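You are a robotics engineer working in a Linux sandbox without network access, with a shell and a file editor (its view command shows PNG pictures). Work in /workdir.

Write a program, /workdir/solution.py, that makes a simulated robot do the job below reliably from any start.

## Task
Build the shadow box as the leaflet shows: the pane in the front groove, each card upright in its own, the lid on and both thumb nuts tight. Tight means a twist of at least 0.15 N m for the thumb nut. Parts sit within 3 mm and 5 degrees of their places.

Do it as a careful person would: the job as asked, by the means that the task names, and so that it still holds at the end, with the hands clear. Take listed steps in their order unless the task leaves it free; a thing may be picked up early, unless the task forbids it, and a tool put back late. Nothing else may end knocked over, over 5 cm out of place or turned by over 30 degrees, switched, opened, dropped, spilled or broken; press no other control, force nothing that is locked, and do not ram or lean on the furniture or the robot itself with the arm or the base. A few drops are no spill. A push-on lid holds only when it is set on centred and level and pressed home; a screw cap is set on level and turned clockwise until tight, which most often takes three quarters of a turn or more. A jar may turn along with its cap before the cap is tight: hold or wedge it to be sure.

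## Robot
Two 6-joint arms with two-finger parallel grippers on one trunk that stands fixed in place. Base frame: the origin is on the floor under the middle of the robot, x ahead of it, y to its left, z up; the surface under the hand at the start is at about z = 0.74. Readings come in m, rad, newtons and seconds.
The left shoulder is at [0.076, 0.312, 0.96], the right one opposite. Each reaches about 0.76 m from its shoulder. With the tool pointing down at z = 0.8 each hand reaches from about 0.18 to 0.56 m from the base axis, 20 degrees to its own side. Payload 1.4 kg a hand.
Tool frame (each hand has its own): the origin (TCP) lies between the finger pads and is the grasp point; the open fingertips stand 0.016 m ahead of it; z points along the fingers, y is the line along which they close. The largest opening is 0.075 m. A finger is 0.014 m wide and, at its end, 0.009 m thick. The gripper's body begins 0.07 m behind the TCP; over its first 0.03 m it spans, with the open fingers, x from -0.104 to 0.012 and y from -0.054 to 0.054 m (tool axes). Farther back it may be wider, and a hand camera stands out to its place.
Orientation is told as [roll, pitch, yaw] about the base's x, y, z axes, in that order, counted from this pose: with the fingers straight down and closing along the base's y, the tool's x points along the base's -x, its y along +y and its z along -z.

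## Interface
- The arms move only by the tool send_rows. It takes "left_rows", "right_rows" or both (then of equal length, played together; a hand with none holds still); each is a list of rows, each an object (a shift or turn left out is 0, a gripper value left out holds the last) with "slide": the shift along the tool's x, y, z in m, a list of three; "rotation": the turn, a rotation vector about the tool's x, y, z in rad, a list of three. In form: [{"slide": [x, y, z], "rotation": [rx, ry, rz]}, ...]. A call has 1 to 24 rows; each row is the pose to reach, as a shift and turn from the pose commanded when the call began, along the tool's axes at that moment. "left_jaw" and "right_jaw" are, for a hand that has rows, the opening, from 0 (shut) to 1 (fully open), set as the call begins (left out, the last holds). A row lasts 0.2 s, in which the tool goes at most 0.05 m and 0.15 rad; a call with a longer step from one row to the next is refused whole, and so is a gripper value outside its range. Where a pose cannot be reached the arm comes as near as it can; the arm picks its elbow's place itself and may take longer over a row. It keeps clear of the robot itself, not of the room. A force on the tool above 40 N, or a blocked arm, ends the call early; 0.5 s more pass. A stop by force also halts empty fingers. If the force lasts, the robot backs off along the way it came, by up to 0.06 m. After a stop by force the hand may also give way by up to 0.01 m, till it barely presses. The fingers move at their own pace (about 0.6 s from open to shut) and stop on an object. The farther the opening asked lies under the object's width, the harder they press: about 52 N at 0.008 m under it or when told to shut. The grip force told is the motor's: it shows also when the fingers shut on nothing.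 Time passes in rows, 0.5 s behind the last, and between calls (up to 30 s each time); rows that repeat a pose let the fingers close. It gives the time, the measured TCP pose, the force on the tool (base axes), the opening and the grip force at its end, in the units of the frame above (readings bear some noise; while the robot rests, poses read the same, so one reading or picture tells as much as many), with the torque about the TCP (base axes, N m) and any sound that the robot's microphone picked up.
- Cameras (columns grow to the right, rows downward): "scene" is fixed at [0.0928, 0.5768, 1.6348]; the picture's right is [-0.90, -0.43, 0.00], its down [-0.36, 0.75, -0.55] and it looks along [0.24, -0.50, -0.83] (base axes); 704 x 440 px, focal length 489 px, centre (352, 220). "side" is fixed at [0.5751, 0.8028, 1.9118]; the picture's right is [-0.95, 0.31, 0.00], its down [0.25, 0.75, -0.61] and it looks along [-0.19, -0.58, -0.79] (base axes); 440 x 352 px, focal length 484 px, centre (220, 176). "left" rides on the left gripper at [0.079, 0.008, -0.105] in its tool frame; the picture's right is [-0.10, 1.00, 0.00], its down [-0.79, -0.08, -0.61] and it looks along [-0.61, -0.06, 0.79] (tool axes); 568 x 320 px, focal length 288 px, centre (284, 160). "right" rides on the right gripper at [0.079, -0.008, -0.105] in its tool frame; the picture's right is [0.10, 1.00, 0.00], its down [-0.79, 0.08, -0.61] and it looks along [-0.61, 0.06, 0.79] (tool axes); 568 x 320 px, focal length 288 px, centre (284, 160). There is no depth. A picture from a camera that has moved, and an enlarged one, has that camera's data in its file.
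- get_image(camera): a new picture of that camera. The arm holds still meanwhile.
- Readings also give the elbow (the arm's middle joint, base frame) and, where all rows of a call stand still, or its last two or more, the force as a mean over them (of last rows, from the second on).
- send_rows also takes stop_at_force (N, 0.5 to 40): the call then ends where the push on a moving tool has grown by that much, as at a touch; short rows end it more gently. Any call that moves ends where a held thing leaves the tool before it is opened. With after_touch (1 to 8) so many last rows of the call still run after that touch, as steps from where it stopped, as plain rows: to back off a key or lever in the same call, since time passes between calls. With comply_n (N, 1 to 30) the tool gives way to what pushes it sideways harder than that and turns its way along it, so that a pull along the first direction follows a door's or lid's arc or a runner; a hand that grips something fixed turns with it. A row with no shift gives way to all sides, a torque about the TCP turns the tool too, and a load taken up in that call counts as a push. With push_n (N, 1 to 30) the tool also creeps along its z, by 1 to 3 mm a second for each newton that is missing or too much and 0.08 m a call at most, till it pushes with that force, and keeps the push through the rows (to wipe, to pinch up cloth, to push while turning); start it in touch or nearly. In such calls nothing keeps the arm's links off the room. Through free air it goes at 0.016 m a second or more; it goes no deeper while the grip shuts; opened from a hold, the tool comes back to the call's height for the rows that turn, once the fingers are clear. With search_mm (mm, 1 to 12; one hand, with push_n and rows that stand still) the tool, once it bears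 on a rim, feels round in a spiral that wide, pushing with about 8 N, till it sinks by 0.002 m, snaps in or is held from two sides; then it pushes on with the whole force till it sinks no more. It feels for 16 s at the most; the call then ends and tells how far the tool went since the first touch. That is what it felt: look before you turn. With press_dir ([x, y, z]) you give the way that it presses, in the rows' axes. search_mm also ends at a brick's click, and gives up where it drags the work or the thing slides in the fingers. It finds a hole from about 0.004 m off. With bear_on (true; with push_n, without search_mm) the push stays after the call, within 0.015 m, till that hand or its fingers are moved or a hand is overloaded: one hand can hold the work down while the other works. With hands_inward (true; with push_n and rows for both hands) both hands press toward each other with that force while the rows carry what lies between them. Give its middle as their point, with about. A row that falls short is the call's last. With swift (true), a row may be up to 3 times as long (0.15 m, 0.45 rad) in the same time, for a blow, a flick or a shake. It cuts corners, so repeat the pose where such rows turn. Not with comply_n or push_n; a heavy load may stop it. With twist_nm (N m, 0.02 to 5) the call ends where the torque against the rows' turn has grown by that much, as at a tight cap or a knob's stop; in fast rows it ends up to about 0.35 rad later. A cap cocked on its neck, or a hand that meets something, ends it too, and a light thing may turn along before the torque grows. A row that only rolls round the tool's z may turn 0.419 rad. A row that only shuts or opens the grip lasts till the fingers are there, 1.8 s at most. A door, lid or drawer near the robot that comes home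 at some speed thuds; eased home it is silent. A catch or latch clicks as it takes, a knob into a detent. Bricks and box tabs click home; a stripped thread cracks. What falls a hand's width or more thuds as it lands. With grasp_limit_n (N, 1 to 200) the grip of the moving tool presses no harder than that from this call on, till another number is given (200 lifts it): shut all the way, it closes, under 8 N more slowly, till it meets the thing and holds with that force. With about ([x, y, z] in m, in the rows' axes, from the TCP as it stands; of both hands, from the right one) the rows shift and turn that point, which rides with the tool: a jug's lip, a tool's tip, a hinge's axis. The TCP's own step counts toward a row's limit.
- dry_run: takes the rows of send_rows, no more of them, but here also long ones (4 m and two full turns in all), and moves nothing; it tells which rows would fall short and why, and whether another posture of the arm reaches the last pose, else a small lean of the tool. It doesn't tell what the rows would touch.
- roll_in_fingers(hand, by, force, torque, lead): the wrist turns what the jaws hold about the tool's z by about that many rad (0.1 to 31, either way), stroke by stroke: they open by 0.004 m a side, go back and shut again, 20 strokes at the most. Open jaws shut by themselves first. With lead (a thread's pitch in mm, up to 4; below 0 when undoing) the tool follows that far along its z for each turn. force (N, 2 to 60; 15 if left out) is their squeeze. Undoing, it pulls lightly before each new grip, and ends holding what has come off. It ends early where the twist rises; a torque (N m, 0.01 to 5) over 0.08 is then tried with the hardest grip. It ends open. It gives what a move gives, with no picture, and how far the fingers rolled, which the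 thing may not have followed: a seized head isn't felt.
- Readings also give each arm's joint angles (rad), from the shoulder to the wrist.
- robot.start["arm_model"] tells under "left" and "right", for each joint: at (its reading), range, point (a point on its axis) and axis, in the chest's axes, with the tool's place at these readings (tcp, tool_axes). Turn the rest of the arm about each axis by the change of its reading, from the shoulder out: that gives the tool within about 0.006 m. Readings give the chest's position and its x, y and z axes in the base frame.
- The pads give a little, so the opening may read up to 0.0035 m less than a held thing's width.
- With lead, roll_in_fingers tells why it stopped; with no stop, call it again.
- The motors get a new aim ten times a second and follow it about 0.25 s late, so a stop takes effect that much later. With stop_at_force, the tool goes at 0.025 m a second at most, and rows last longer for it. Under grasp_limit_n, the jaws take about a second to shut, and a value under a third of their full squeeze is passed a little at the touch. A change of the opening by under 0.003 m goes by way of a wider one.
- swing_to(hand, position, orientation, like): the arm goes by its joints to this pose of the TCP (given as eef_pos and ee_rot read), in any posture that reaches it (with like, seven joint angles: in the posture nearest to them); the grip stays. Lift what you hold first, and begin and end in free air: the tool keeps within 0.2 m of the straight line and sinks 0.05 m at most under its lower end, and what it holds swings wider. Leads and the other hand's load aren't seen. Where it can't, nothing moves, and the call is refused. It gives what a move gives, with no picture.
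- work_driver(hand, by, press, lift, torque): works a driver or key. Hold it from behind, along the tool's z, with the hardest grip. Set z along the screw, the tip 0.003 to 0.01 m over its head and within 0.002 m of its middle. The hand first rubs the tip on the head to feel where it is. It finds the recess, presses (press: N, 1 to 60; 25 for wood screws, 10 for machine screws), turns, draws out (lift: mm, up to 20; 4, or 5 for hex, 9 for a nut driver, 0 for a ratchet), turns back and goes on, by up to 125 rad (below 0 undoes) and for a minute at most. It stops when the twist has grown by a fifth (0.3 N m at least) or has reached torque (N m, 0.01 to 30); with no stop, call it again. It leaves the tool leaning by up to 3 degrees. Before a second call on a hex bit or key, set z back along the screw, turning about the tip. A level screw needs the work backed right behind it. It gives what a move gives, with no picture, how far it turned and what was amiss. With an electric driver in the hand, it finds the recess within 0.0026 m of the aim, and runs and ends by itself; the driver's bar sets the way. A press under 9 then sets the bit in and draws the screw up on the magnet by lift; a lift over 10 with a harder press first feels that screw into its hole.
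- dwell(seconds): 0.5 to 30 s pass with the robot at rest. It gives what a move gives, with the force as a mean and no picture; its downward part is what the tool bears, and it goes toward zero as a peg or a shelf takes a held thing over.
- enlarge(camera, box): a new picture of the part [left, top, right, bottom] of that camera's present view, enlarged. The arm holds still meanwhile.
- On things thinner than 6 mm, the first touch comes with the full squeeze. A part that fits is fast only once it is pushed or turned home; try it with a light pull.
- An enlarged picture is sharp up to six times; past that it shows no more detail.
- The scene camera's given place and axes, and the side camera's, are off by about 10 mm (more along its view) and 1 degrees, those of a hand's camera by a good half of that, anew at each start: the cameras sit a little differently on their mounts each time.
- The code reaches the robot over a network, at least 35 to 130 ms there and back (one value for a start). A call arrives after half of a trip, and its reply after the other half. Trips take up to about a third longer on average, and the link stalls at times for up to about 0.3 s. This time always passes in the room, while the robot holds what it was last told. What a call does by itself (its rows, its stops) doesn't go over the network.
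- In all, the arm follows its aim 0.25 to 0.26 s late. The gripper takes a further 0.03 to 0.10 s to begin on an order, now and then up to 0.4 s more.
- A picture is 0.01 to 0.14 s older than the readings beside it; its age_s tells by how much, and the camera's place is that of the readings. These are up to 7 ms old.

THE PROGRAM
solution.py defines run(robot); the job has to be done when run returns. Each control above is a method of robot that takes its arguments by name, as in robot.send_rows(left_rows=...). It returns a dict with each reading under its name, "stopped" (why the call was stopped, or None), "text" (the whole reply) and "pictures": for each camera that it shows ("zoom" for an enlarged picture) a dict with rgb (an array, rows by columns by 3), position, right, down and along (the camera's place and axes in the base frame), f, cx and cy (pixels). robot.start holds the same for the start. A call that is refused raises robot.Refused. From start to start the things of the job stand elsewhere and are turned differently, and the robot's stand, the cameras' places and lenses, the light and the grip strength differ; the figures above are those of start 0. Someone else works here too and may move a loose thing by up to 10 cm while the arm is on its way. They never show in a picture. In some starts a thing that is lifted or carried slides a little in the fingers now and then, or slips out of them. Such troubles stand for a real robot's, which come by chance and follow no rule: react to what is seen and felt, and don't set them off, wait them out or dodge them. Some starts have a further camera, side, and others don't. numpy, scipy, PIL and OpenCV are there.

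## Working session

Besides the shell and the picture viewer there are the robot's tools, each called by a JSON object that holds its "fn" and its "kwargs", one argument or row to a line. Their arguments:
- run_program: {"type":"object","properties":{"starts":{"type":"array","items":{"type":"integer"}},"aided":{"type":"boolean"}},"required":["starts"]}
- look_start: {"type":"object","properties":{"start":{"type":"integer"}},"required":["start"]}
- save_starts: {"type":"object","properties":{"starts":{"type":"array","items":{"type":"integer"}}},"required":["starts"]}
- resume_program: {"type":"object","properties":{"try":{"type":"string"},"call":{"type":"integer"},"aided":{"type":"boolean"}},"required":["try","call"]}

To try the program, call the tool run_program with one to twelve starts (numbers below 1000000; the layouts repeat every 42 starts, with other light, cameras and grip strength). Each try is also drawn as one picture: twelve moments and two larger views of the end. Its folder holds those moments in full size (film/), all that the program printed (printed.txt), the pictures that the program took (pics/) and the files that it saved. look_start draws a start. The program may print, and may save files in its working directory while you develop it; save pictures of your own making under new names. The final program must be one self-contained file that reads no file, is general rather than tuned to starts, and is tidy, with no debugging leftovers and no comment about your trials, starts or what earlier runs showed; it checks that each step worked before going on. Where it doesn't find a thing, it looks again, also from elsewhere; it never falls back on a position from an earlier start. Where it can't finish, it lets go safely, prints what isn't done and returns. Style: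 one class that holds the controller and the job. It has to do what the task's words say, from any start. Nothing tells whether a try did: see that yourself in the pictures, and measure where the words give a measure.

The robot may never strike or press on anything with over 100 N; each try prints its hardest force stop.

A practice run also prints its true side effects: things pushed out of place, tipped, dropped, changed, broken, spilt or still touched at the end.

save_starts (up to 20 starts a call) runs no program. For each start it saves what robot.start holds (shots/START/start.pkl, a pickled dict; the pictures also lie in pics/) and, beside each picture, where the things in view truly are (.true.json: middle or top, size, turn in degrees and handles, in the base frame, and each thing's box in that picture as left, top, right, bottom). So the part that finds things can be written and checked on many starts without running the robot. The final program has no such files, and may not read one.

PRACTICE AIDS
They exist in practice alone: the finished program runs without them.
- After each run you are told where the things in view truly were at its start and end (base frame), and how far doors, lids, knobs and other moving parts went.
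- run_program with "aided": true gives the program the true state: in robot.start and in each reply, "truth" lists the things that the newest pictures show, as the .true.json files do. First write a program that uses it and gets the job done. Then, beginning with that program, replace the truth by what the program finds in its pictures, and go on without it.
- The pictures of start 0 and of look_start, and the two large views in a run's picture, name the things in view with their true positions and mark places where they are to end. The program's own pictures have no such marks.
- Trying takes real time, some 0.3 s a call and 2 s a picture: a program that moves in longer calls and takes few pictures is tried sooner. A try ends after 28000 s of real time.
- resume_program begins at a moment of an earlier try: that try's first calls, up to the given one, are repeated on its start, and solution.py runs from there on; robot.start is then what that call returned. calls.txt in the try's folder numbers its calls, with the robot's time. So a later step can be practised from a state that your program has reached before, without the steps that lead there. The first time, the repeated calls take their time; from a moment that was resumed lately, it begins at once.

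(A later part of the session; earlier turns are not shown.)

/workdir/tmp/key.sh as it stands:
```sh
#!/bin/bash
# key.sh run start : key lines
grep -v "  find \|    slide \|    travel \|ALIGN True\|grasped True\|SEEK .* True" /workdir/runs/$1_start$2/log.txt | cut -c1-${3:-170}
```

{"fn": "run_program", "kwargs": {
  "starts": [420,423,425,427,430,433,436,438,442,446,448,451],
  "aided": true
}}

```text
start 420: the program ran to its end; ended at 1144 s after 608 calls; force stops 0; side effects: none; picture: runs/049_start420/film.png
truly, at the start (base frame, m): box frame middle [0.474, 0.015, 0.808], turned 128.0 degrees; front pane middle [0.363, -0.226, 0.796], turned -91.0 degrees; snow card middle [0.453, 0.22, 0.796], turned -87.0 degrees; fir card middle [0.411, -0.227, 0.796], turned -91.0 degrees; village card middle [0.405, 0.217, 0.796], turned -87.0 degrees; hill card middle [0.459, -0.228, 0.796], turned -91.0 degrees; mountain card middle [0.501, 0.223, 0.796], turned -87.0 degrees; sky card middle [0.507, -0.229, 0.796], turned -91.0 degrees; backing card middle [0.549, 0.225, 0.796], turned -87.0 degrees; frame lid middle [0.288, 0.184, 0.753], turned -95.0 degrees; thumb nut middle [0.337, -0.088, 0.747], turned 95.0 degrees; thumb nut middle [0.305, -0.281, 0.747], turned -4.0 degrees; ribbon reel middle [0.335, 0.555, 0.749], turned -80.0 degrees; red mailer right inner wall middle [0.343, 0.685, 0.741], turned to -0.0 degrees (shut 90.0, open 0.0); card holder middle [0.435, -0.228, 0.754], turned -91.0 degrees; red mailer right wall top middle [0.343, 0.715, 0.741], turned to -0.0 degrees (shut 90.0, open 0.0)
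truly, at the end (base frame, m): box frame middle [0.434, 0.027, 0.808], turned 91.0 degrees; front pane middle [0.476, 0.029, 0.808], turned -89.0 degrees; snow card middle [0.464, 0.028, 0.808], turned -89.0 degrees; fir card middle [0.452, 0.028, 0.808], turned -89.0 degrees; village card middle [0.441, 0.027, 0.808], turned -89.0 degrees; hill card middle [0.429, 0.026, 0.808], turned -89.0 degrees; mountain card middle [0.416, 0.027, 0.808], turned -89.0 degrees; sky card middle [0.404, 0.027, 0.808], turned -89.0 degrees; backing card middle [0.392, 0.026, 0.808], turned -89.0 degrees; frame lid middle [0.433, 0.027, 0.872], turned -89.0 degrees; thumb nut middle [0.433, 0.107, 0.874], turned -161.0 degrees; thumb nut middle [0.435, -0.053, 0.874], turned 36.0 degrees; card holder middle [0.477, 0.221, 0.754], turned -87.0 degrees
truly, parts that move: red mailer right inner wall turns from 90 (shut) to 0 (open) degrees: -0 at the start, -0 to -0 on the way, -0 at the end; red mailer right wall top turns from 90 (shut) to 0 (open) degrees: -0 at the start, -0 to -0 on the way, -0 at the end

start 423: the program ran to its end; ended at 1170 s after 641 calls; force stops 0; side effects: none; picture: runs/049_start423/film.png
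truly, at the start (base frame, m): box frame middle [0.556, -0.142, 0.808], turned -8.0 degrees; front pane middle [0.412, -0.344, 0.796], turned -106.0 degrees; snow card middle [0.488, 0.086, 0.796], turned -86.0 degrees; fir card middle [0.458, -0.357, 0.796], turned -106.0 degrees; village card middle [0.44, 0.083, 0.796], turned -86.0 degrees; hill card middle [0.504, -0.371, 0.796], turned -106.0 degrees; mountain card middle [0.536, 0.09, 0.796], turned -86.0 degrees; sky card middle [0.55, -0.384, 0.796], turned -106.0 degrees; backing card middle [0.584, 0.093, 0.796], turned -86.0 degrees; frame lid middle [0.339, 0.089, 0.753], turned -91.0 degrees; thumb nut middle [0.372, -0.177, 0.747], turned 91.0 degrees; thumb nut middle [0.349, -0.293, 0.747], turned 100.0 degrees; ribbon reel middle [0.385, 0.455, 0.749], turned -80.0 degrees; red mailer right inner wall middle [0.393, 0.585, 0.741], turned to -0.0 degrees (shut 90.0, open 0.0); card holder middle [0.481, -0.364, 0.754], turned -106.0 degrees; red mailer right wall top middle [0.393, 0.615, 0.741], turned to -0.0 degrees (shut 90.0, open 0.0)
truly, at the end (base frame, m): box frame middle [0.371, -0.085, 0.808], turned 1.0 degrees; front pane middle [0.372, -0.127, 0.808], turned 1.0 degrees; snow card middle [0.372, -0.115, 0.808], turned 1.0 degrees; fir card middle [0.371, -0.103, 0.808], turned 1.0 degrees; village card middle [0.371, -0.091, 0.808], turned -179.0 degrees; hill card middle [0.371, -0.079, 0.808], turned 1.0 degrees; mountain card middle [0.371, -0.068, 0.808], turned 1.0 degrees; sky card middle [0.371, -0.055, 0.808], turned -179.0 degrees; backing card middle [0.37, -0.044, 0.808], turned 1.0 degrees; frame lid middle [0.371, -0.086, 0.872], turned 1.0 degrees; thumb nut middle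 [0.291, -0.087, 0.874], turned -135.0 degrees; thumb nut middle [0.35, -0.292, 0.747], turned 112.0 degrees; card holder middle [0.48, -0.364, 0.754], turned -107.0 degrees; card holder middle [0.506, 0.089, 0.754], turned -63.0 degrees
truly, parts that move: red mailer right inner wall turns from 90 (shut) to 0 (open) degrees: -0 at the start, -0 to -0 on the way, -0 at the end; red mailer right wall top turns from 90 (shut) to 0 (open) degrees: -0 at the start, -0 to -0 on the way, -0 at the end
Stopped: the second nut does not go into its place. Not done: second nut.

start 425: the program ran to its end; ended at 1292 s after 695 calls; force stops 0; side effects: none; picture: runs/049_start425/film.png
truly, at the start (base frame, m): box frame middle [0.413, -0.094, 0.808], turned -140.0 degrees; front pane middle [0.484, -0.356, 0.796], turned -67.0 degrees; snow card middle [0.546, 0.093, 0.796], turned -96.0 degrees; fir card middle [0.528, -0.338, 0.796], turned -67.0 degrees; village card middle [0.498, 0.097, 0.796], turned -96.0 degrees; hill card middle [0.572, -0.319, 0.796], turned -67.0 degrees; mountain card middle [0.593, 0.088, 0.796], turned -96.0 degrees; sky card middle [0.617, -0.3, 0.796], turned -67.0 degrees; backing card middle [0.641, 0.083, 0.796], turned -96.0 degrees; frame lid middle [0.382, 0.156, 0.753], turned 93.0 degrees; thumb nut middle [0.347, -0.298, 0.747], turned 48.0 degrees; thumb nut middle [0.307, -0.389, 0.747], turned 126.0 degrees; ribbon reel middle [0.385, 0.455, 0.749], turned -80.0 degrees; red mailer right inner wall middle [0.393, 0.585, 0.741], turned to -0.0 degrees (shut 90.0, open 0.0); red mailer right wall top middle [0.393, 0.615, 0.741], turned to -0.0 degrees (shut 90.0, open 0.0); red mailer right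 front ear middle [0.315, 0.654, 0.741], turned to -0.0 degrees (shut 90.0, open 0.0)
truly, at the end (base frame, m): box frame middle [0.398, -0.128, 0.808], turned -146.0 degrees; front pane middle [0.374, -0.094, 0.808], turned 34.0 degrees; snow card middle [0.382, -0.103, 0.808], turned -146.0 degrees; fir card middle [0.388, -0.113, 0.808], turned 34.0 degrees; village card middle [0.395, -0.123, 0.808], turned -146.0 degrees; hill card middle [0.4, -0.134, 0.808], turned 34.0 degrees; mountain card middle [0.408, -0.143, 0.808], turned -146.0 degrees; sky card middle [0.415, -0.154, 0.808], turned 34.0 degrees; backing card middle [0.422, -0.163, 0.808], turned -146.0 degrees; frame lid middle [0.397, -0.128, 0.872], turned 34.0 degrees; thumb nut middle [0.332, -0.173, 0.874], turned -9.0 degrees; thumb nut middle [0.464, -0.084, 0.874], turned 19.0 degrees; ribbon reel middle [0.385, 0.455, 0.749], turned -80.0 degrees; card holder middle [0.556, 0.076, 0.754], turned -117.0 degrees
truly, parts that move: red mailer right inner wall turns from 90 (shut) to 0 (open) degrees: -0 at the start, -0 to -0 on the way, -0 at the end; red mailer right wall top turns from 90 (shut) to 0 (open) degrees: -0 at the start, -0 to -0 on the way, -0 at the end; red mailer right front ear turns from 90 (shut) to 0 (open) degrees: -0 at the start, -0 to -0 on the way, -0 at the end

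start 427: the program ran to its end; ended at 1100 s after 585 calls; force stops 0; side effects: none; picture: runs/049_start427/film.png
truly, at the start (base frame, m): box frame middle [0.414, -0.076, 0.808], turned 107.0 degrees; front pane middle [0.434, -0.308, 0.796], turned -96.0 degrees; snow card middle [0.496, 0.207, 0.796], turned -64.0 degrees; fir card middle [0.481, -0.313, 0.796], turned -96.0 degrees; village card middle [0.453, 0.186, 0.796], turned -64.0 degrees; hill card middle [0.529, -0.318, 0.796], turned -96.0 degrees; mountain card middle [0.539, 0.228, 0.796], turned -64.0 degrees; sky card middle [0.577, -0.323, 0.796], turned -96.0 degrees; backing card middle [0.582, 0.249, 0.796], turned -64.0 degrees; frame lid middle [0.337, 0.138, 0.753], turned -90.0 degrees; thumb nut middle [0.3, -0.231, 0.747], turned 54.0 degrees; thumb nut middle [0.367, -0.268, 0.747], turned 70.0 degrees; card holder middle [0.505, -0.316, 0.754], turned -96.0 degrees; card holder middle [0.517, 0.218, 0.754], turned -64.0 degrees
truly, at the end (base frame, m): box frame middle [0.379, -0.077, 0.808], turned 88.0 degrees; front pane middle [0.421, -0.078, 0.808], turned -92.0 degrees; snow card middle [0.409, -0.079, 0.808], turned -92.0 degrees; fir card middle [0.397, -0.077, 0.808], turned -92.0 degrees; village card middle [0.385, -0.078, 0.808], turned -92.0 degrees; hill card middle [0.373, -0.078, 0.808], turned -92.0 degrees; mountain card middle [0.361, -0.077, 0.808], turned -92.0 degrees; sky card middle [0.349, -0.075, 0.808], turned -92.0 degrees; backing card middle [0.337, -0.076, 0.808], turned -92.0 degrees; frame lid middle [0.38, -0.077, 0.872], turned -92.0 degrees; thumb nut middle [0.382, 0.003, 0.874], turned 73.0 degrees; thumb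 nut middle [0.376, -0.157, 0.874], turned 52.0 degrees; card holder middle [0.517, 0.217, 0.754], turned -65.0 degrees; ribbon reel middle [0.385, 0.505, 0.749], turned -80.0 degrees; red mailer right inner wall middle [0.393, 0.635, 0.741], turned to -0.0 degrees (shut 90.0, open 0.0)
truly, parts that move: red mailer right inner wall turns from 90 (shut) to 0 (open) degrees: -0 at the start, -0 to -0 on the way, -0 at the end

start 430: the program ran to its end; ended at 1236 s after 656 calls; force stops 0; side effects: none; picture: runs/049_start430/film.png
truly, at the start (base frame, m): box frame middle [0.434, -0.131, 0.808], turned -179.0 degrees; front pane middle [0.429, -0.376, 0.796], turned -84.0 degrees; snow card middle [0.511, 0.093, 0.796], turned -73.0 degrees; fir card middle [0.477, -0.371, 0.796], turned -84.0 degrees; village card middle [0.465, 0.078, 0.796], turned -73.0 degrees; hill card middle [0.525, -0.366, 0.796], turned -84.0 degrees; mountain card middle [0.557, 0.107, 0.796], turned -73.0 degrees; sky card middle [0.572, -0.36, 0.796], turned -84.0 degrees; backing card middle [0.603, 0.122, 0.796], turned -73.0 degrees; frame lid middle [0.332, 0.157, 0.753], turned -90.0 degrees; thumb nut middle [0.459, -0.249, 0.747], turned 112.0 degrees; thumb nut middle [0.278, -0.353, 0.747], turned 101.0 degrees; ribbon reel middle [0.385, 0.455, 0.749], turned -80.0 degrees; red mailer right inner wall middle [0.393, 0.585, 0.741], turned to -0.0 degrees (shut 90.0, open 0.0); red mailer right wall top middle [0.393, 0.615, 0.741], turned to -0.0 degrees (shut 90.0, open 0.0); red mailer right front ear middle [0.315, 0.655, 0.741], turned to -0.0 degrees (shut 90.0, open 0.0)
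truly, at the end (base frame, m): box frame middle [0.376, -0.059, 0.808], turned 105.0 degrees; front pane middle [0.416, -0.047, 0.808], turned 105.0 degrees; snow card middle [0.405, -0.052, 0.808], turned -75.0 degrees; fir card middle [0.393, -0.054, 0.808], turned 105.0 degrees; village card middle [0.382, -0.058, 0.808], turned -75.0 degrees; hill card middle [0.371, -0.06, 0.808], turned 105.0 degrees; mountain card middle [0.359, -0.064, 0.808], turned -75.0 degrees; sky card middle [0.347, -0.066, 0.808], turned 105.0 degrees; backing card middle [0.336, -0.071, 0.808], turned -75.0 degrees; frame lid middle [0.377, -0.06, 0.872], turned -75.0 degrees; thumb nut middle [0.355, 0.018, 0.874], turned -177.0 degrees; thumb nut middle [0.397, -0.136, 0.874], turned 126.0 degrees; ribbon reel middle [0.385, 0.455, 0.749], turned -80.0 degrees; card holder middle [0.534, 0.1, 0.754], turned -72.0 degrees; red mailer right inner wall middle [0.393, 0.585, 0.741], turned to -0.0 degrees (shut 90.0, open 0.0)
truly, parts that move: red mailer right inner wall turns from 90 (shut) to 0 (open) degrees: -0 at the start, -0 to -0 on the way, -0 at the end; red mailer right wall top turns from 90 (shut) to 0 (open) degrees: -0 at the start, -0 to -0 on the way, -0 at the end; red mailer right front ear turns from 90 (shut) to 0 (open) degrees: -0 at the start, -0 to -0 on the way, -0 at the end

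start 433: the program ran to its end; ended at 1161 s after 584 calls; force stops 0; side effects: none; picture: runs/049_start433/film.png
truly, at the start (base frame, m): box frame middle [0.381, -0.111, 0.808], turned -9.0 degrees; front pane middle [0.359, -0.337, 0.796], turned -101.0 degrees; snow card middle [0.418, 0.146, 0.796], turned -78.0 degrees; fir card middle [0.406, -0.346, 0.796], turned -101.0 degrees; village card middle [0.371, 0.136, 0.796], turned -78.0 degrees; hill card middle [0.453, -0.355, 0.796], turned -101.0 degrees; mountain card middle [0.465, 0.157, 0.796], turned -78.0 degrees; sky card middle [0.5, -0.364, 0.796], turned -101.0 degrees; backing card middle [0.512, 0.167, 0.796], turned -78.0 degrees; frame lid middle [0.232, 0.092, 0.753], turned -96.0 degrees; thumb nut middle [0.25, -0.146, 0.747], turned 98.0 degrees; thumb nut middle [0.225, -0.343, 0.747], turned -148.0 degrees; ribbon reel middle [0.285, 0.455, 0.749], turned -80.0 degrees; red mailer right inner wall middle [0.293, 0.585, 0.741], turned to -0.0 degrees (shut 90.0, open 0.0); red mailer right wall top middle [0.293, 0.615, 0.741], turned to -0.0 degrees (shut 90.0, open 0.0); red mailer right outer wall middle [0.293, 0.646, 0.741], turned to -0.0 degrees (shut 90.0, open 0.0)
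truly, at the end (base frame, m): box frame middle [0.347, -0.071, 0.808], turned -30.0 degrees; front pane middle [0.327, -0.108, 0.808], turned -30.0 degrees; snow card middle [0.332, -0.097, 0.808], turned 150.0 degrees; fir card middle [0.338, -0.086, 0.808], turned -30.0 degrees; village card middle [0.344, -0.076, 0.808], turned 150.0 degrees; hill card middle [0.35, -0.065, 0.808], turned -30.0 degrees; mountain card middle [0.357, -0.056, 0.808], turned -30.0 degrees; sky card middle [0.362, -0.044, 0.808], turned -30.0 degrees; backing card middle [0.368, -0.034, 0.808], turned -30.0 degrees; frame lid middle [0.348, -0.07, 0.872], turned -30.0 degrees; thumb nut middle [0.278, -0.031, 0.874], turned -118.0 degrees; thumb nut middle [0.416, -0.111, 0.874], turned 69.0 degrees; card holder middle [0.44, 0.151, 0.754], turned -77.0 degrees; ribbon reel middle [0.285, 0.455, 0.749], turned -80.0 degrees
truly, parts that move: red mailer right inner wall turns from 90 (shut) to 0 (open) degrees: -0 at the start, -0 to -0 on the way, -0 at the end; red mailer right wall top turns from 90 (shut) to 0 (open) degrees: -0 at the start, -0 to -0 on the way, -0 at the end; red mailer right outer wall turns from 90 (shut) to 0 (open) degrees: -0 at the start, -0 to -0 on the way, -0 at the end

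start 436: the program ran to its end; ended at 1081 s after 563 calls; force stops 0; side effects: none; picture: runs/049_start436/film.png
truly, at the start (base frame, m): box frame middle [0.294, -0.062, 0.808], turned 164.0 degrees; front pane middle [0.342, -0.267, 0.796], turned -119.0 degrees; snow card middle [0.449, 0.21, 0.796], turned -126.0 degrees; fir card middle [0.384, -0.29, 0.796], turned -119.0 degrees; village card middle [0.41, 0.238, 0.796], turned -126.0 degrees; hill card middle [0.426, -0.314, 0.796], turned -119.0 degrees; mountain card middle [0.488, 0.182, 0.796], turned -126.0 degrees; sky card middle [0.468, -0.337, 0.796], turned -119.0 degrees; backing card middle [0.527, 0.154, 0.796], turned -126.0 degrees; frame lid middle [0.278, 0.138, 0.753], turned -98.0 degrees; thumb nut middle [0.231, -0.211, 0.747], turned 86.0 degrees; thumb nut middle [0.21, -0.331, 0.747], turned 153.0 degrees; ribbon reel middle [0.285, 0.505, 0.749], turned -80.0 degrees; red mailer right inner wall middle [0.293, 0.635, 0.741], turned to -0.0 degrees (shut 90.0, open 0.0); card holder middle [0.405, -0.302, 0.754], turned -119.0 degrees; red mailer right wall top middle [0.293, 0.665, 0.741], turned to -0.0 degrees (shut 90.0, open 0.0)
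truly, at the end (base frame, m): box frame middle [0.293, -0.059, 0.808], turned 167.0 degrees; front pane middle [0.303, -0.019, 0.808], turned 167.0 degrees; snow card middle [0.299, -0.03, 0.808], turned 167.0 degrees; fir card middle [0.298, -0.042, 0.808], turned 167.0 degrees; village card middle [0.295, -0.054, 0.808], turned 167.0 degrees; hill card middle [0.291, -0.065, 0.808], turned 167.0 degrees; mountain card middle [0.288, -0.077, 0.808], turned 167.0 degrees; sky card middle [0.286, -0.088, 0.808], turned 167.0 degrees; backing card middle [0.283, -0.1, 0.808], turned 167.0 degrees; frame lid middle [0.292, -0.06, 0.872], turned -13.0 degrees; thumb nut middle [0.371, -0.077, 0.874], turned -119.0 degrees; thumb nut middle [0.215, -0.041, 0.874], turned 159.0 degrees; card holder middle [0.405, -0.302, 0.754], turned -119.0 degrees; card holder middle [0.468, 0.196, 0.754], turned -126.0 degrees; ribbon reel middle [0.285, 0.505, 0.749], turned -80.0 degrees
truly, parts that move: red mailer right inner wall turns from 90 (shut) to 0 (open) degrees: -0 at the start, -0 to -0 on the way, -0 at the end; red mailer right wall top turns from 90 (shut) to 0 (open) degrees: -0 at the start, -0 to -0 on the way, -0 at the end

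start 438: the program ran to its end; ended at 1306 s after 671 calls; force stops 0; side effects: none; picture: runs/049_start438/film.png
truly, at the start (base frame, m): box frame middle [0.301, -0.09, 0.808], turned 14.0 degrees; front pane middle [0.353, -0.279, 0.796], turned -108.0 degrees; snow card middle [0.405, 0.102, 0.796], turned -93.0 degrees; fir card middle [0.399, -0.294, 0.796], turned -108.0 degrees; village card middle [0.357, 0.105, 0.796], turned -93.0 degrees; hill card middle [0.444, -0.309, 0.796], turned -108.0 degrees; mountain card middle [0.453, 0.099, 0.796], turned -93.0 degrees; sky card middle [0.49, -0.324, 0.796], turned -108.0 degrees; backing card middle [0.501, 0.097, 0.796], turned -93.0 degrees; frame lid middle [0.262, 0.153, 0.753], turned -88.0 degrees; thumb nut middle [0.238, -0.235, 0.747], turned 116.0 degrees; thumb nut middle [0.226, -0.334, 0.747], turned 101.0 degrees; ribbon reel middle [0.285, 0.505, 0.749], turned -80.0 degrees; card holder middle [0.421, -0.302, 0.754], turned -108.0 degrees; red mailer right inner wall middle [0.293, 0.635, 0.741], turned to -0.0 degrees (shut 90.0, open 0.0); red mailer right wall top middle [0.293, 0.665, 0.741], turned to -0.0 degrees (shut 90.0, open 0.0)
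truly, at the end (base frame, m): box frame middle [0.315, -0.07, 0.808], turned -29.0 degrees; front pane middle [0.294, -0.106, 0.808], turned 151.0 degrees; snow card middle [0.301, -0.096, 0.808], turned 151.0 degrees; fir card middle [0.306, -0.085, 0.808], turned -29.0 degrees; village card middle [0.313, -0.075, 0.808], turned 151.0 degrees; hill card middle [0.318, -0.065, 0.808], turned -29.0 degrees; mountain card middle [0.324, -0.054, 0.808], turned 151.0 degrees; sky card middle [0.33, -0.043, 0.808], turned -29.0 degrees; backing card middle [0.336, -0.033, 0.808], turned -29.0 degrees; frame lid middle [0.314, -0.07, 0.872], turned -29.0 degrees; thumb nut middle [0.385, -0.109, 0.874], turned 104.0 degrees; thumb nut middle [0.245, -0.031, 0.874], turned 121.0 degrees; card holder middle [0.421, -0.302, 0.754], turned -107.0 degrees; card holder middle [0.428, 0.101, 0.754], turned -92.0 degrees; ribbon reel middle [0.285, 0.505, 0.749], turned -80.0 degrees
truly, parts that move: red mailer right inner wall turns from 90 (shut) to 0 (open) degrees: -0 at the start, -0 to -0 on the way, -0 at the end; red mailer right wall top turns from 90 (shut) to 0 (open) degrees: -0 at the start, -0 to -0 on the way, -0 at the end

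start 442: the program ran to its end; ended at 1141 s after 606 calls; force stops 0; side effects: none; picture: runs/049_start442/film.png
truly, at the start (base frame, m): box frame middle [0.413, -0.096, 0.808], turned 102.0 degrees; front pane middle [0.358, -0.313, 0.796], turned -101.0 degrees; snow card middle [0.415, 0.121, 0.796], turned -69.0 degrees; fir card middle [0.405, -0.322, 0.796], turned -101.0 degrees; village card middle [0.37, 0.103, 0.796], turned -69.0 degrees; hill card middle [0.452, -0.331, 0.796], turned -101.0 degrees; mountain card middle [0.46, 0.138, 0.796], turned -69.0 degrees; sky card middle [0.499, -0.34, 0.796], turned -101.0 degrees; backing card middle [0.504, 0.155, 0.796], turned -69.0 degrees; frame lid middle [0.249, 0.122, 0.753], turned -99.0 degrees; thumb nut middle [0.243, -0.312, 0.747], turned 83.0 degrees; thumb nut middle [0.184, -0.269, 0.747], turned 97.0 degrees; ribbon reel middle [0.285, 0.455, 0.749], turned -80.0 degrees; red mailer right inner wall middle [0.293, 0.585, 0.741], turned to -0.0 degrees (shut 90.0, open 0.0); red mailer right wall top middle [0.293, 0.615, 0.741], turned to -0.0 degrees (shut 90.0, open 0.0); red mailer right outer wall middle [0.293, 0.646, 0.741], turned to -0.0 degrees (shut 90.0, open 0.0)
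truly, at the end (base frame, m): box frame middle [0.372, -0.098, 0.808], turned 77.0 degrees; front pane middle [0.413, -0.107, 0.808], turned 77.0 degrees; snow card middle [0.402, -0.105, 0.808], turned -103.0 degrees; fir card middle [0.39, -0.101, 0.808], turned 77.0 degrees; village card middle [0.379, -0.099, 0.808], turned -103.0 degrees; hill card middle [0.367, -0.096, 0.808], turned 77.0 degrees; mountain card middle [0.355, -0.094, 0.808], turned -104.0 degrees; sky card middle [0.343, -0.09, 0.808], turned 77.0 degrees; backing card middle [0.332, -0.089, 0.808], turned -104.0 degrees; frame lid middle [0.373, -0.098, 0.872], turned -103.0 degrees; thumb nut middle [0.391, -0.02, 0.874], turned 110.0 degrees; thumb nut middle [0.354, -0.176, 0.874], turned 164.0 degrees; card holder middle [0.428, -0.327, 0.754], turned -101.0 degrees; card holder middle [0.437, 0.129, 0.754], turned -69.0 degrees
truly, parts that move: red mailer right inner wall turns from 90 (shut) to 0 (open) degrees: -0 at the start, -0 to -0 on the way, -0 at the end; red mailer right wall top turns from 90 (shut) to 0 (open) degrees: -0 at the start, -0 to -0 on the way, -0 at the end; red mailer right outer wall turns from 90 (shut) to 0 (open) degrees: -0 at the start, -0 to -0 on the way, -0 at the end

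start 446: the program ran to its end; ended at 1180 s after 678 calls; force stops 0; side effects: none; picture: runs/049_start446/film.png
truly, at the start (base frame, m): box frame middle [0.507, -0.014, 0.808], turned 23.0 degrees; front pane middle [0.457, -0.29, 0.796], turned -62.0 degrees; snow card middle [0.501, 0.218, 0.796], turned -71.0 degrees; fir card middle [0.5, -0.268, 0.796], turned -62.0 degrees; village card middle [0.455, 0.202, 0.796], turned -71.0 degrees; hill card middle [0.542, -0.246, 0.796], turned -62.0 degrees; mountain card middle [0.546, 0.233, 0.796], turned -71.0 degrees; sky card middle [0.585, -0.223, 0.796], turned -62.0 degrees; backing card middle [0.591, 0.249, 0.796], turned -71.0 degrees; frame lid middle [0.324, 0.125, 0.753], turned -87.0 degrees; thumb nut middle [0.289, -0.061, 0.747], turned 126.0 degrees; thumb nut middle [0.306, -0.278, 0.747], turned -10.0 degrees; ribbon reel middle [0.385, 0.555, 0.749], turned -80.0 degrees; red mailer right inner wall middle [0.393, 0.685, 0.741], turned to -0.0 degrees (shut 90.0, open 0.0); red mailer right wall top middle [0.393, 0.715, 0.741], turned to -0.0 degrees (shut 90.0, open 0.0); red mailer right front ear middle [0.315, 0.754, 0.741], turned to -0.0 degrees (shut 90.0, open 0.0)
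truly, at the end (base frame, m): box frame middle [0.42, -0.061, 0.808], turned -94.0 degrees; front pane middle [0.378, -0.059, 0.808], turned 86.0 degrees; snow card middle [0.39, -0.059, 0.808], turned -94.0 degrees; fir card middle [0.402, -0.06, 0.808], turned 86.0 degrees; village card middle [0.414, -0.061, 0.808], turned -94.0 degrees; hill card middle [0.426, -0.063, 0.808], turned 86.0 degrees; mountain card middle [0.438, -0.063, 0.808], turned -94.0 degrees; sky card middle [0.45, -0.064, 0.808], turned 86.0 degrees; backing card middle [0.462, -0.064, 0.808], turned -94.0 degrees; frame lid middle [0.421, -0.062, 0.872], turned -94.0 degrees; thumb nut middle [0.426, 0.018, 0.874], turned 106.0 degrees; thumb nut middle [0.414, -0.141, 0.874], turned -89.0 degrees; card holder middle [0.524, 0.226, 0.754], turned -72.0 degrees; ribbon reel middle [0.385, 0.555, 0.749], turned -80.0 degrees
truly, parts that move: red mailer right inner wall turns from 90 (shut) to 0 (open) degrees: -0 at the start, -0 to -0 on the way, -0 at the end; red mailer right wall top turns from 90 (shut) to 0 (open) degrees: -0 at the start, -0 to -0 on the way, -0 at the end; red mailer right front ear turns from 90 (shut) to 0 (open) degrees: -0 at the start, -0 to -0 on the way, -0 at the end

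start 448: the program ran to its end; ended at 1335 s after 720 calls; force stops 0; side effects: none; picture: runs/049_start448/film.png
truly, at the start (base frame, m): box frame middle [0.506, -0.072, 0.808], turned -17.0 degrees; front pane middle [0.436, -0.348, 0.796], turned -73.0 degrees; snow card middle [0.5, 0.193, 0.796], turned -73.0 degrees; fir card middle [0.482, -0.334, 0.796], turned -73.0 degrees; village card middle [0.454, 0.179, 0.796], turned -73.0 degrees; hill card middle [0.528, -0.321, 0.796], turned -73.0 degrees; mountain card middle [0.546, 0.206, 0.796], turned -73.0 degrees; sky card middle [0.574, -0.307, 0.796], turned -73.0 degrees; backing card middle [0.592, 0.22, 0.796], turned -73.0 degrees; frame lid middle [0.33, 0.155, 0.753], turned -93.0 degrees; thumb nut middle [0.361, -0.109, 0.747], turned 122.0 degrees; thumb nut middle [0.309, -0.325, 0.747], turned 54.0 degrees; ribbon reel middle [0.385, 0.505, 0.749], turned -80.0 degrees; red mailer right inner wall middle [0.393, 0.635, 0.741], turned to -0.0 degrees (shut 90.0, open 0.0); red mailer right wall top middle [0.393, 0.665, 0.741], turned to -0.0 degrees (shut 90.0, open 0.0); red mailer right front ear middle [0.315, 0.705, 0.741], turned to -0.0 degrees (shut 90.0, open 0.0)
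truly, at the end (base frame, m): box frame middle [0.473, 0.003, 0.808], turned -80.0 degrees; front pane middle [0.431, -0.004, 0.808], turned 100.0 degrees; snow card middle [0.443, -0.002, 0.808], turned -80.0 degrees; fir card middle [0.455, 0.001, 0.808], turned 100.0 degrees; village card middle [0.467, 0.002, 0.808], turned -80.0 degrees; hill card middle [0.479, 0.005, 0.808], turned 100.0 degrees; mountain card middle [0.491, 0.007, 0.808], turned -80.0 degrees; sky card middle [0.503, 0.008, 0.808], turned 100.0 degrees; backing card middle [0.515, 0.01, 0.808], turned -80.0 degrees; frame lid middle [0.473, 0.003, 0.872], turned -81.0 degrees; thumb nut middle [0.459, 0.082, 0.874], turned 100.0 degrees; thumb nut middle [0.486, -0.075, 0.874], turned 147.0 degrees; card holder middle [0.523, 0.199, 0.754], turned -73.0 degrees; ribbon reel middle [0.385, 0.505, 0.749], turned -80.0 degrees
truly, parts that move: red mailer right inner wall turns from 90 (shut) to 0 (open) degrees: -0 at the start, -0 to -0 on the way, -0 at the end; red mailer right wall top turns from 90 (shut) to 0 (open) degrees: -0 at the start, -0 to -0 on the way, -0 at the end; red mailer right front ear turns from 90 (shut) to 0 (open) degrees: -0 at the start, -0 to -0 on the way, -0 at the end

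start 451: the program ran to its end; ended at 1149 s after 605 calls; force stops 0; side effects: none; picture: runs/049_start451/film.png
truly, at the start (base frame, m): box frame middle [0.346, -0.021, 0.808], turned -102.0 degrees; front pane middle [0.374, -0.271, 0.796], turned -76.0 degrees; snow card middle [0.459, 0.223, 0.796], turned -86.0 degrees; fir card middle [0.421, -0.26, 0.796], turned -76.0 degrees; village card middle [0.411, 0.22, 0.796], turned -86.0 degrees; hill card middle [0.467, -0.249, 0.796], turned -76.0 degrees; mountain card middle [0.507, 0.226, 0.796], turned -86.0 degrees; sky card middle [0.514, -0.237, 0.796], turned -76.0 degrees; backing card middle [0.554, 0.23, 0.796], turned -86.0 degrees; frame lid middle [0.278, 0.199, 0.753], turned -93.0 degrees; thumb nut middle [0.227, -0.186, 0.747], turned 97.0 degrees; thumb nut middle [0.277, -0.257, 0.747], turned 70.0 degrees; card holder middle [0.444, -0.254, 0.754], turned -76.0 degrees; card holder middle [0.483, 0.225, 0.754], turned -86.0 degrees
truly, at the end (base frame, m): box frame middle [0.333, -0.021, 0.808], turned -75.0 degrees; front pane middle [0.293, -0.032, 0.808], turned -75.0 degrees; snow card middle [0.304, -0.028, 0.808], turned -75.0 degrees; fir card middle [0.316, -0.026, 0.808], turned -75.0 degrees; village card middle [0.328, -0.023, 0.808], turned -75.0 degrees; hill card middle [0.339, -0.019, 0.808], turned -75.0 degrees; mountain card middle [0.351, -0.017, 0.808], turned -75.0 degrees; sky card middle [0.362, -0.013, 0.808], turned -75.0 degrees; backing card middle [0.374, -0.01, 0.808], turned -75.0 degrees; frame lid middle [0.334, -0.02, 0.872], turned -75.0 degrees; thumb nut middle [0.354, -0.098, 0.874], turned -126.0 degrees; thumb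 nut middle [0.312, 0.056, 0.874], turned -26.0 degrees; card holder middle [0.483, 0.225, 0.754], turned -86.0 degrees; card holder middle [0.444, -0.254, 0.754], turned -76.0 degrees
```

```bash
cd /workdir && ls; ls start0 start0/pics; ls shots | head -50 | tr '\n' ' '; ls tmp | grep -i "leaf\|note\|zoom" ; cat start0/pics/000_scene.json | head -c 1500
```

```text
final.sh
keep
mk.sh
pics
runs
shots
solution.py
src
start0
tmp
start0:
pics

start0/pics:
000_left.json
000_left.png
000_right.json
000_right.png
000_scene.json
000_scene.png
000_side.json
000_side.png
0 1 10 11 12 13 14 15 16 17 18 19 2 3 4 5 6 7 8 9 leaf.png
m_leaf.py
{"position": [0.0928, 0.5768, 1.6348], "right": [-0.9008, -0.4342, 0.0], "down": [-0.3623, 0.7517, -0.5512], "along": [0.2393, -0.4965, -0.8344], "f": 488.6, "cx": 352.0, "cy": 220.0, "age_s": 0.088}
```

```bash
cd /workdir && tmp/key.sh 049 423 200 | tail -60
```

```text
412   716s   regrip [0.4 -0.2 -0.1][0.1 -0.0 0.1] w 22.7 true [0.0 0.0 4.0] yaw 22.0 tilt 0 box [0.371, -0.084] 0.0
413   720s   roll 2.49 False w 22.8 F [2.3 4.8 0.3] T [-0.18 0.13 0.03]
418   729s   regrip [0.7 0.2 -0.7][-0.0 0.3 -0.1] w 23.7 true [0.0 0.0 4.0] yaw -116.0 tilt 0 box [0.371, -0.084] 0.0
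419   734s   roll 2.49 False w 23.0 F [1.7 1.6 0.6] T [0.20 -0.11 0.03]
424   743s   regrip [0.5 -0.1 -0.8][0.3 0.0 0.3] w 23.4 true [0.0 0.0 4.0] yaw 110.0 tilt 0 box [0.371, -0.084] 0.0
425   747s   roll 2.49 False w 22.7 F [0.8 1.0 -0.5] T [0.23 -0.03 0.06]
429   755s   regrip [0.8 -0.3 0.4][-0.3 0.3 0.1] w 23.5 true [0.0 0.0 3.0] yaw -26.0 tilt 0 box [0.371, -0.084] 0.0
430   760s   roll 2.49 False w 22.8 F [0.1 2.6 -0.1] T [-0.01 -0.02 0.03]
435   769s   regrip [1.3 0.5 -0.5][0.1 0.3 0.0] w 23.9 true [0.0 0.0 3.0] yaw -162.0 tilt 0 box [0.371, -0.084] 0.0
436   774s   roll 2.49 False w 22.7 F [1.0 1.1 0.9] T [0.07 -0.06 0.03]
441   782s   regrip [0.4 -0.5 -1.2][0.3 -0.2 0.5] w 23.6 true [0.0 0.0 2.0] yaw 65.0 tilt 0 box [0.371, -0.084] 0.0
442   787s   roll 2.49 False w 22.9 F [-1.4 -0.8 -0.7] T [0.13 -0.06 0.05]
447   796s   regrip [0.9 0.1 0.1][0.1 0.3 0.1] w 23.7 true [0.0 0.0 2.0] yaw -70.0 tilt 0 box [0.371, -0.084] 0.0
448   801s   roll 2.49 False w 22.7 F [1.3 3.4 0.7] T [-0.09 0.13 0.04]
453   810s   regrip [0.2 -0.3 0.4][0.2 0.4 -0.2] w 23.9 true [0.0 0.0 2.0] yaw 156.0 tilt 0 box [0.371, -0.084] 0.0
454   815s   roll 2.50 False w 22.9 F [0.6 5.0 0.3] T [-0.19 0.06 0.07]
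459   823s   regrip [0.4 -0.3 -0.2][0.2 0.3 0.3] w 23.5 true [0.0 0.0 1.0] yaw 21.0 tilt 0 box [0.371, -0.084] 0.0
460   828s   roll 2.48 False w 22.8 F [1.4 2.6 0.2] T [-0.11 -0.01 0.04]
464   836s   regrip [1.4 -0.3 -1.0][-0.1 0.3 0.3] w 22.8 true [-0.4 -0.9 1.0] yaw -114.0 tilt 0 box [0.371, -0.084] 0.0
465   840s   roll 2.49 False w 22.7 F [3.1 3.1 0.8] T [-0.29 0.26 0.04]
469   849s   regrip [1.4 -0.1 0.5][0.3 0.1 0.1] w 23.0 true [-0.4 -0.9 1.0] yaw 110.0 tilt 0 box [0.371, -0.084] 0.0
470   853s   roll 2.49 False w 22.9 F [-1.9 1.0 0.0] T [0.29 -0.13 0.04]
475   862s   regrip [1.0 -0.5 -0.5][0.3 0.2 0.4] w 24.4 true [-0.3 -0.5 0.0] yaw -26.0 tilt 0 box [0.371, -0.085] 1.0
476   866s   ! send_rows | stopped in row 16 (right hand): the torque grew by the amount asked; the commanded pose is now the measured one
476   866s   roll 1.85 True w 23.0 F [-2.1 0.0 0.7] T [-0.09 -0.16 -0.08]
480   874s   regrip [0.1 -0.1 -0.2][0.3 0.0 -0.7] w 24.2 true [-0.4 -0.4 0.0] yaw -123.0 tilt 0 box [0.371, -0.085] 1.0
481   880s   ! send_rows | stopped in row 16 (right hand): the torque grew by the amount asked; the commanded pose is now the measured one
481   880s   TIGHTEN True [1.2 0.3 1.0][0.1 0.6 12.1] true [-0.4 -0.4 0.0] yaw -123.0 tilt 0 box [0.371, -0.085] 1.0
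487   888s   INSPECT first nut [0.2 0.1 0.1] true [-0.4 -0.4 0.0] yaw -135.0 tilt 0 box [0.371, -0.085] 1.0
487   888s ==  before second nut real 1553s cpu 219s
487   888s GRASP second nut right [-0 0 20] tilt -0
508   938s   ! send_rows | the right tool went since the first touch: [-0.0003, -0.0012, 0.0]
509   939s   ! swing_to | 
525   958s   ! send_rows | stopped in row 2 (right hand): the force on the tool changed by as much as was asked; the commanded pose now lies on the row's line, as far along as the tool got
528   978s   ! send_rows | the right tool went since the first touch: [-0.0003, -0.0011, -0.0001]
529   978s   ! swing_to | 
550  1001s   ! send_rows | stopped in row 3 (right hand): the force on the tool changed by as much as was asked; the commanded pose now lies on the row's line, as far along as the tool got
553  1020s   ! send_rows | the right tool went since the first touch: [0.0009, -0.0027, -0.0014]
554  1021s   ! swing_to | 
572  1058s   ! send_rows | the right tool went since the first touch: [0.0037, -0.0018, 0.0001]
573  1058s   ! swing_to | 
598  1104s   ! send_rows | the right tool went since the first touch: [0.0037, -0.0009, 0.0003]
599  1105s   ! swing_to | 
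630  1152s   ! send_rows | the right tool went since the first touch: [-0.0032, 0.001, 0.0001]
631  1152s   ! swing_to | 
633  1154s EXC Traceback (most recent call last):
  File "solution.py", line 1954, in carry_out
    try: return super().carry_out(name)
                ~~~~~~~~~~~~~~~~~^^^^^^
  File "solution.py", line 1827, in carry_out
    return step(name)
  File "solution.py", line 1753, in screw_on
    hand, seat = self.set_down(name, self.lower_nut)
                 ~~~~~~~~~~~~~^^^^^^^^^^^^^^^^^^^^^^
  File "solution.py", line 1628, in set_down
    raise Stuck(f'the {name} does not go into its place')
<run_path>.Stuck: the second nut does not go into its place

641  1170s DONE ['backing', 'sky', 'mountain', 'hill', 'village', 'fir', 'snow', 'pane', 'lid', 'first nut']
641  1170s end real 1986s cpu 279s
```

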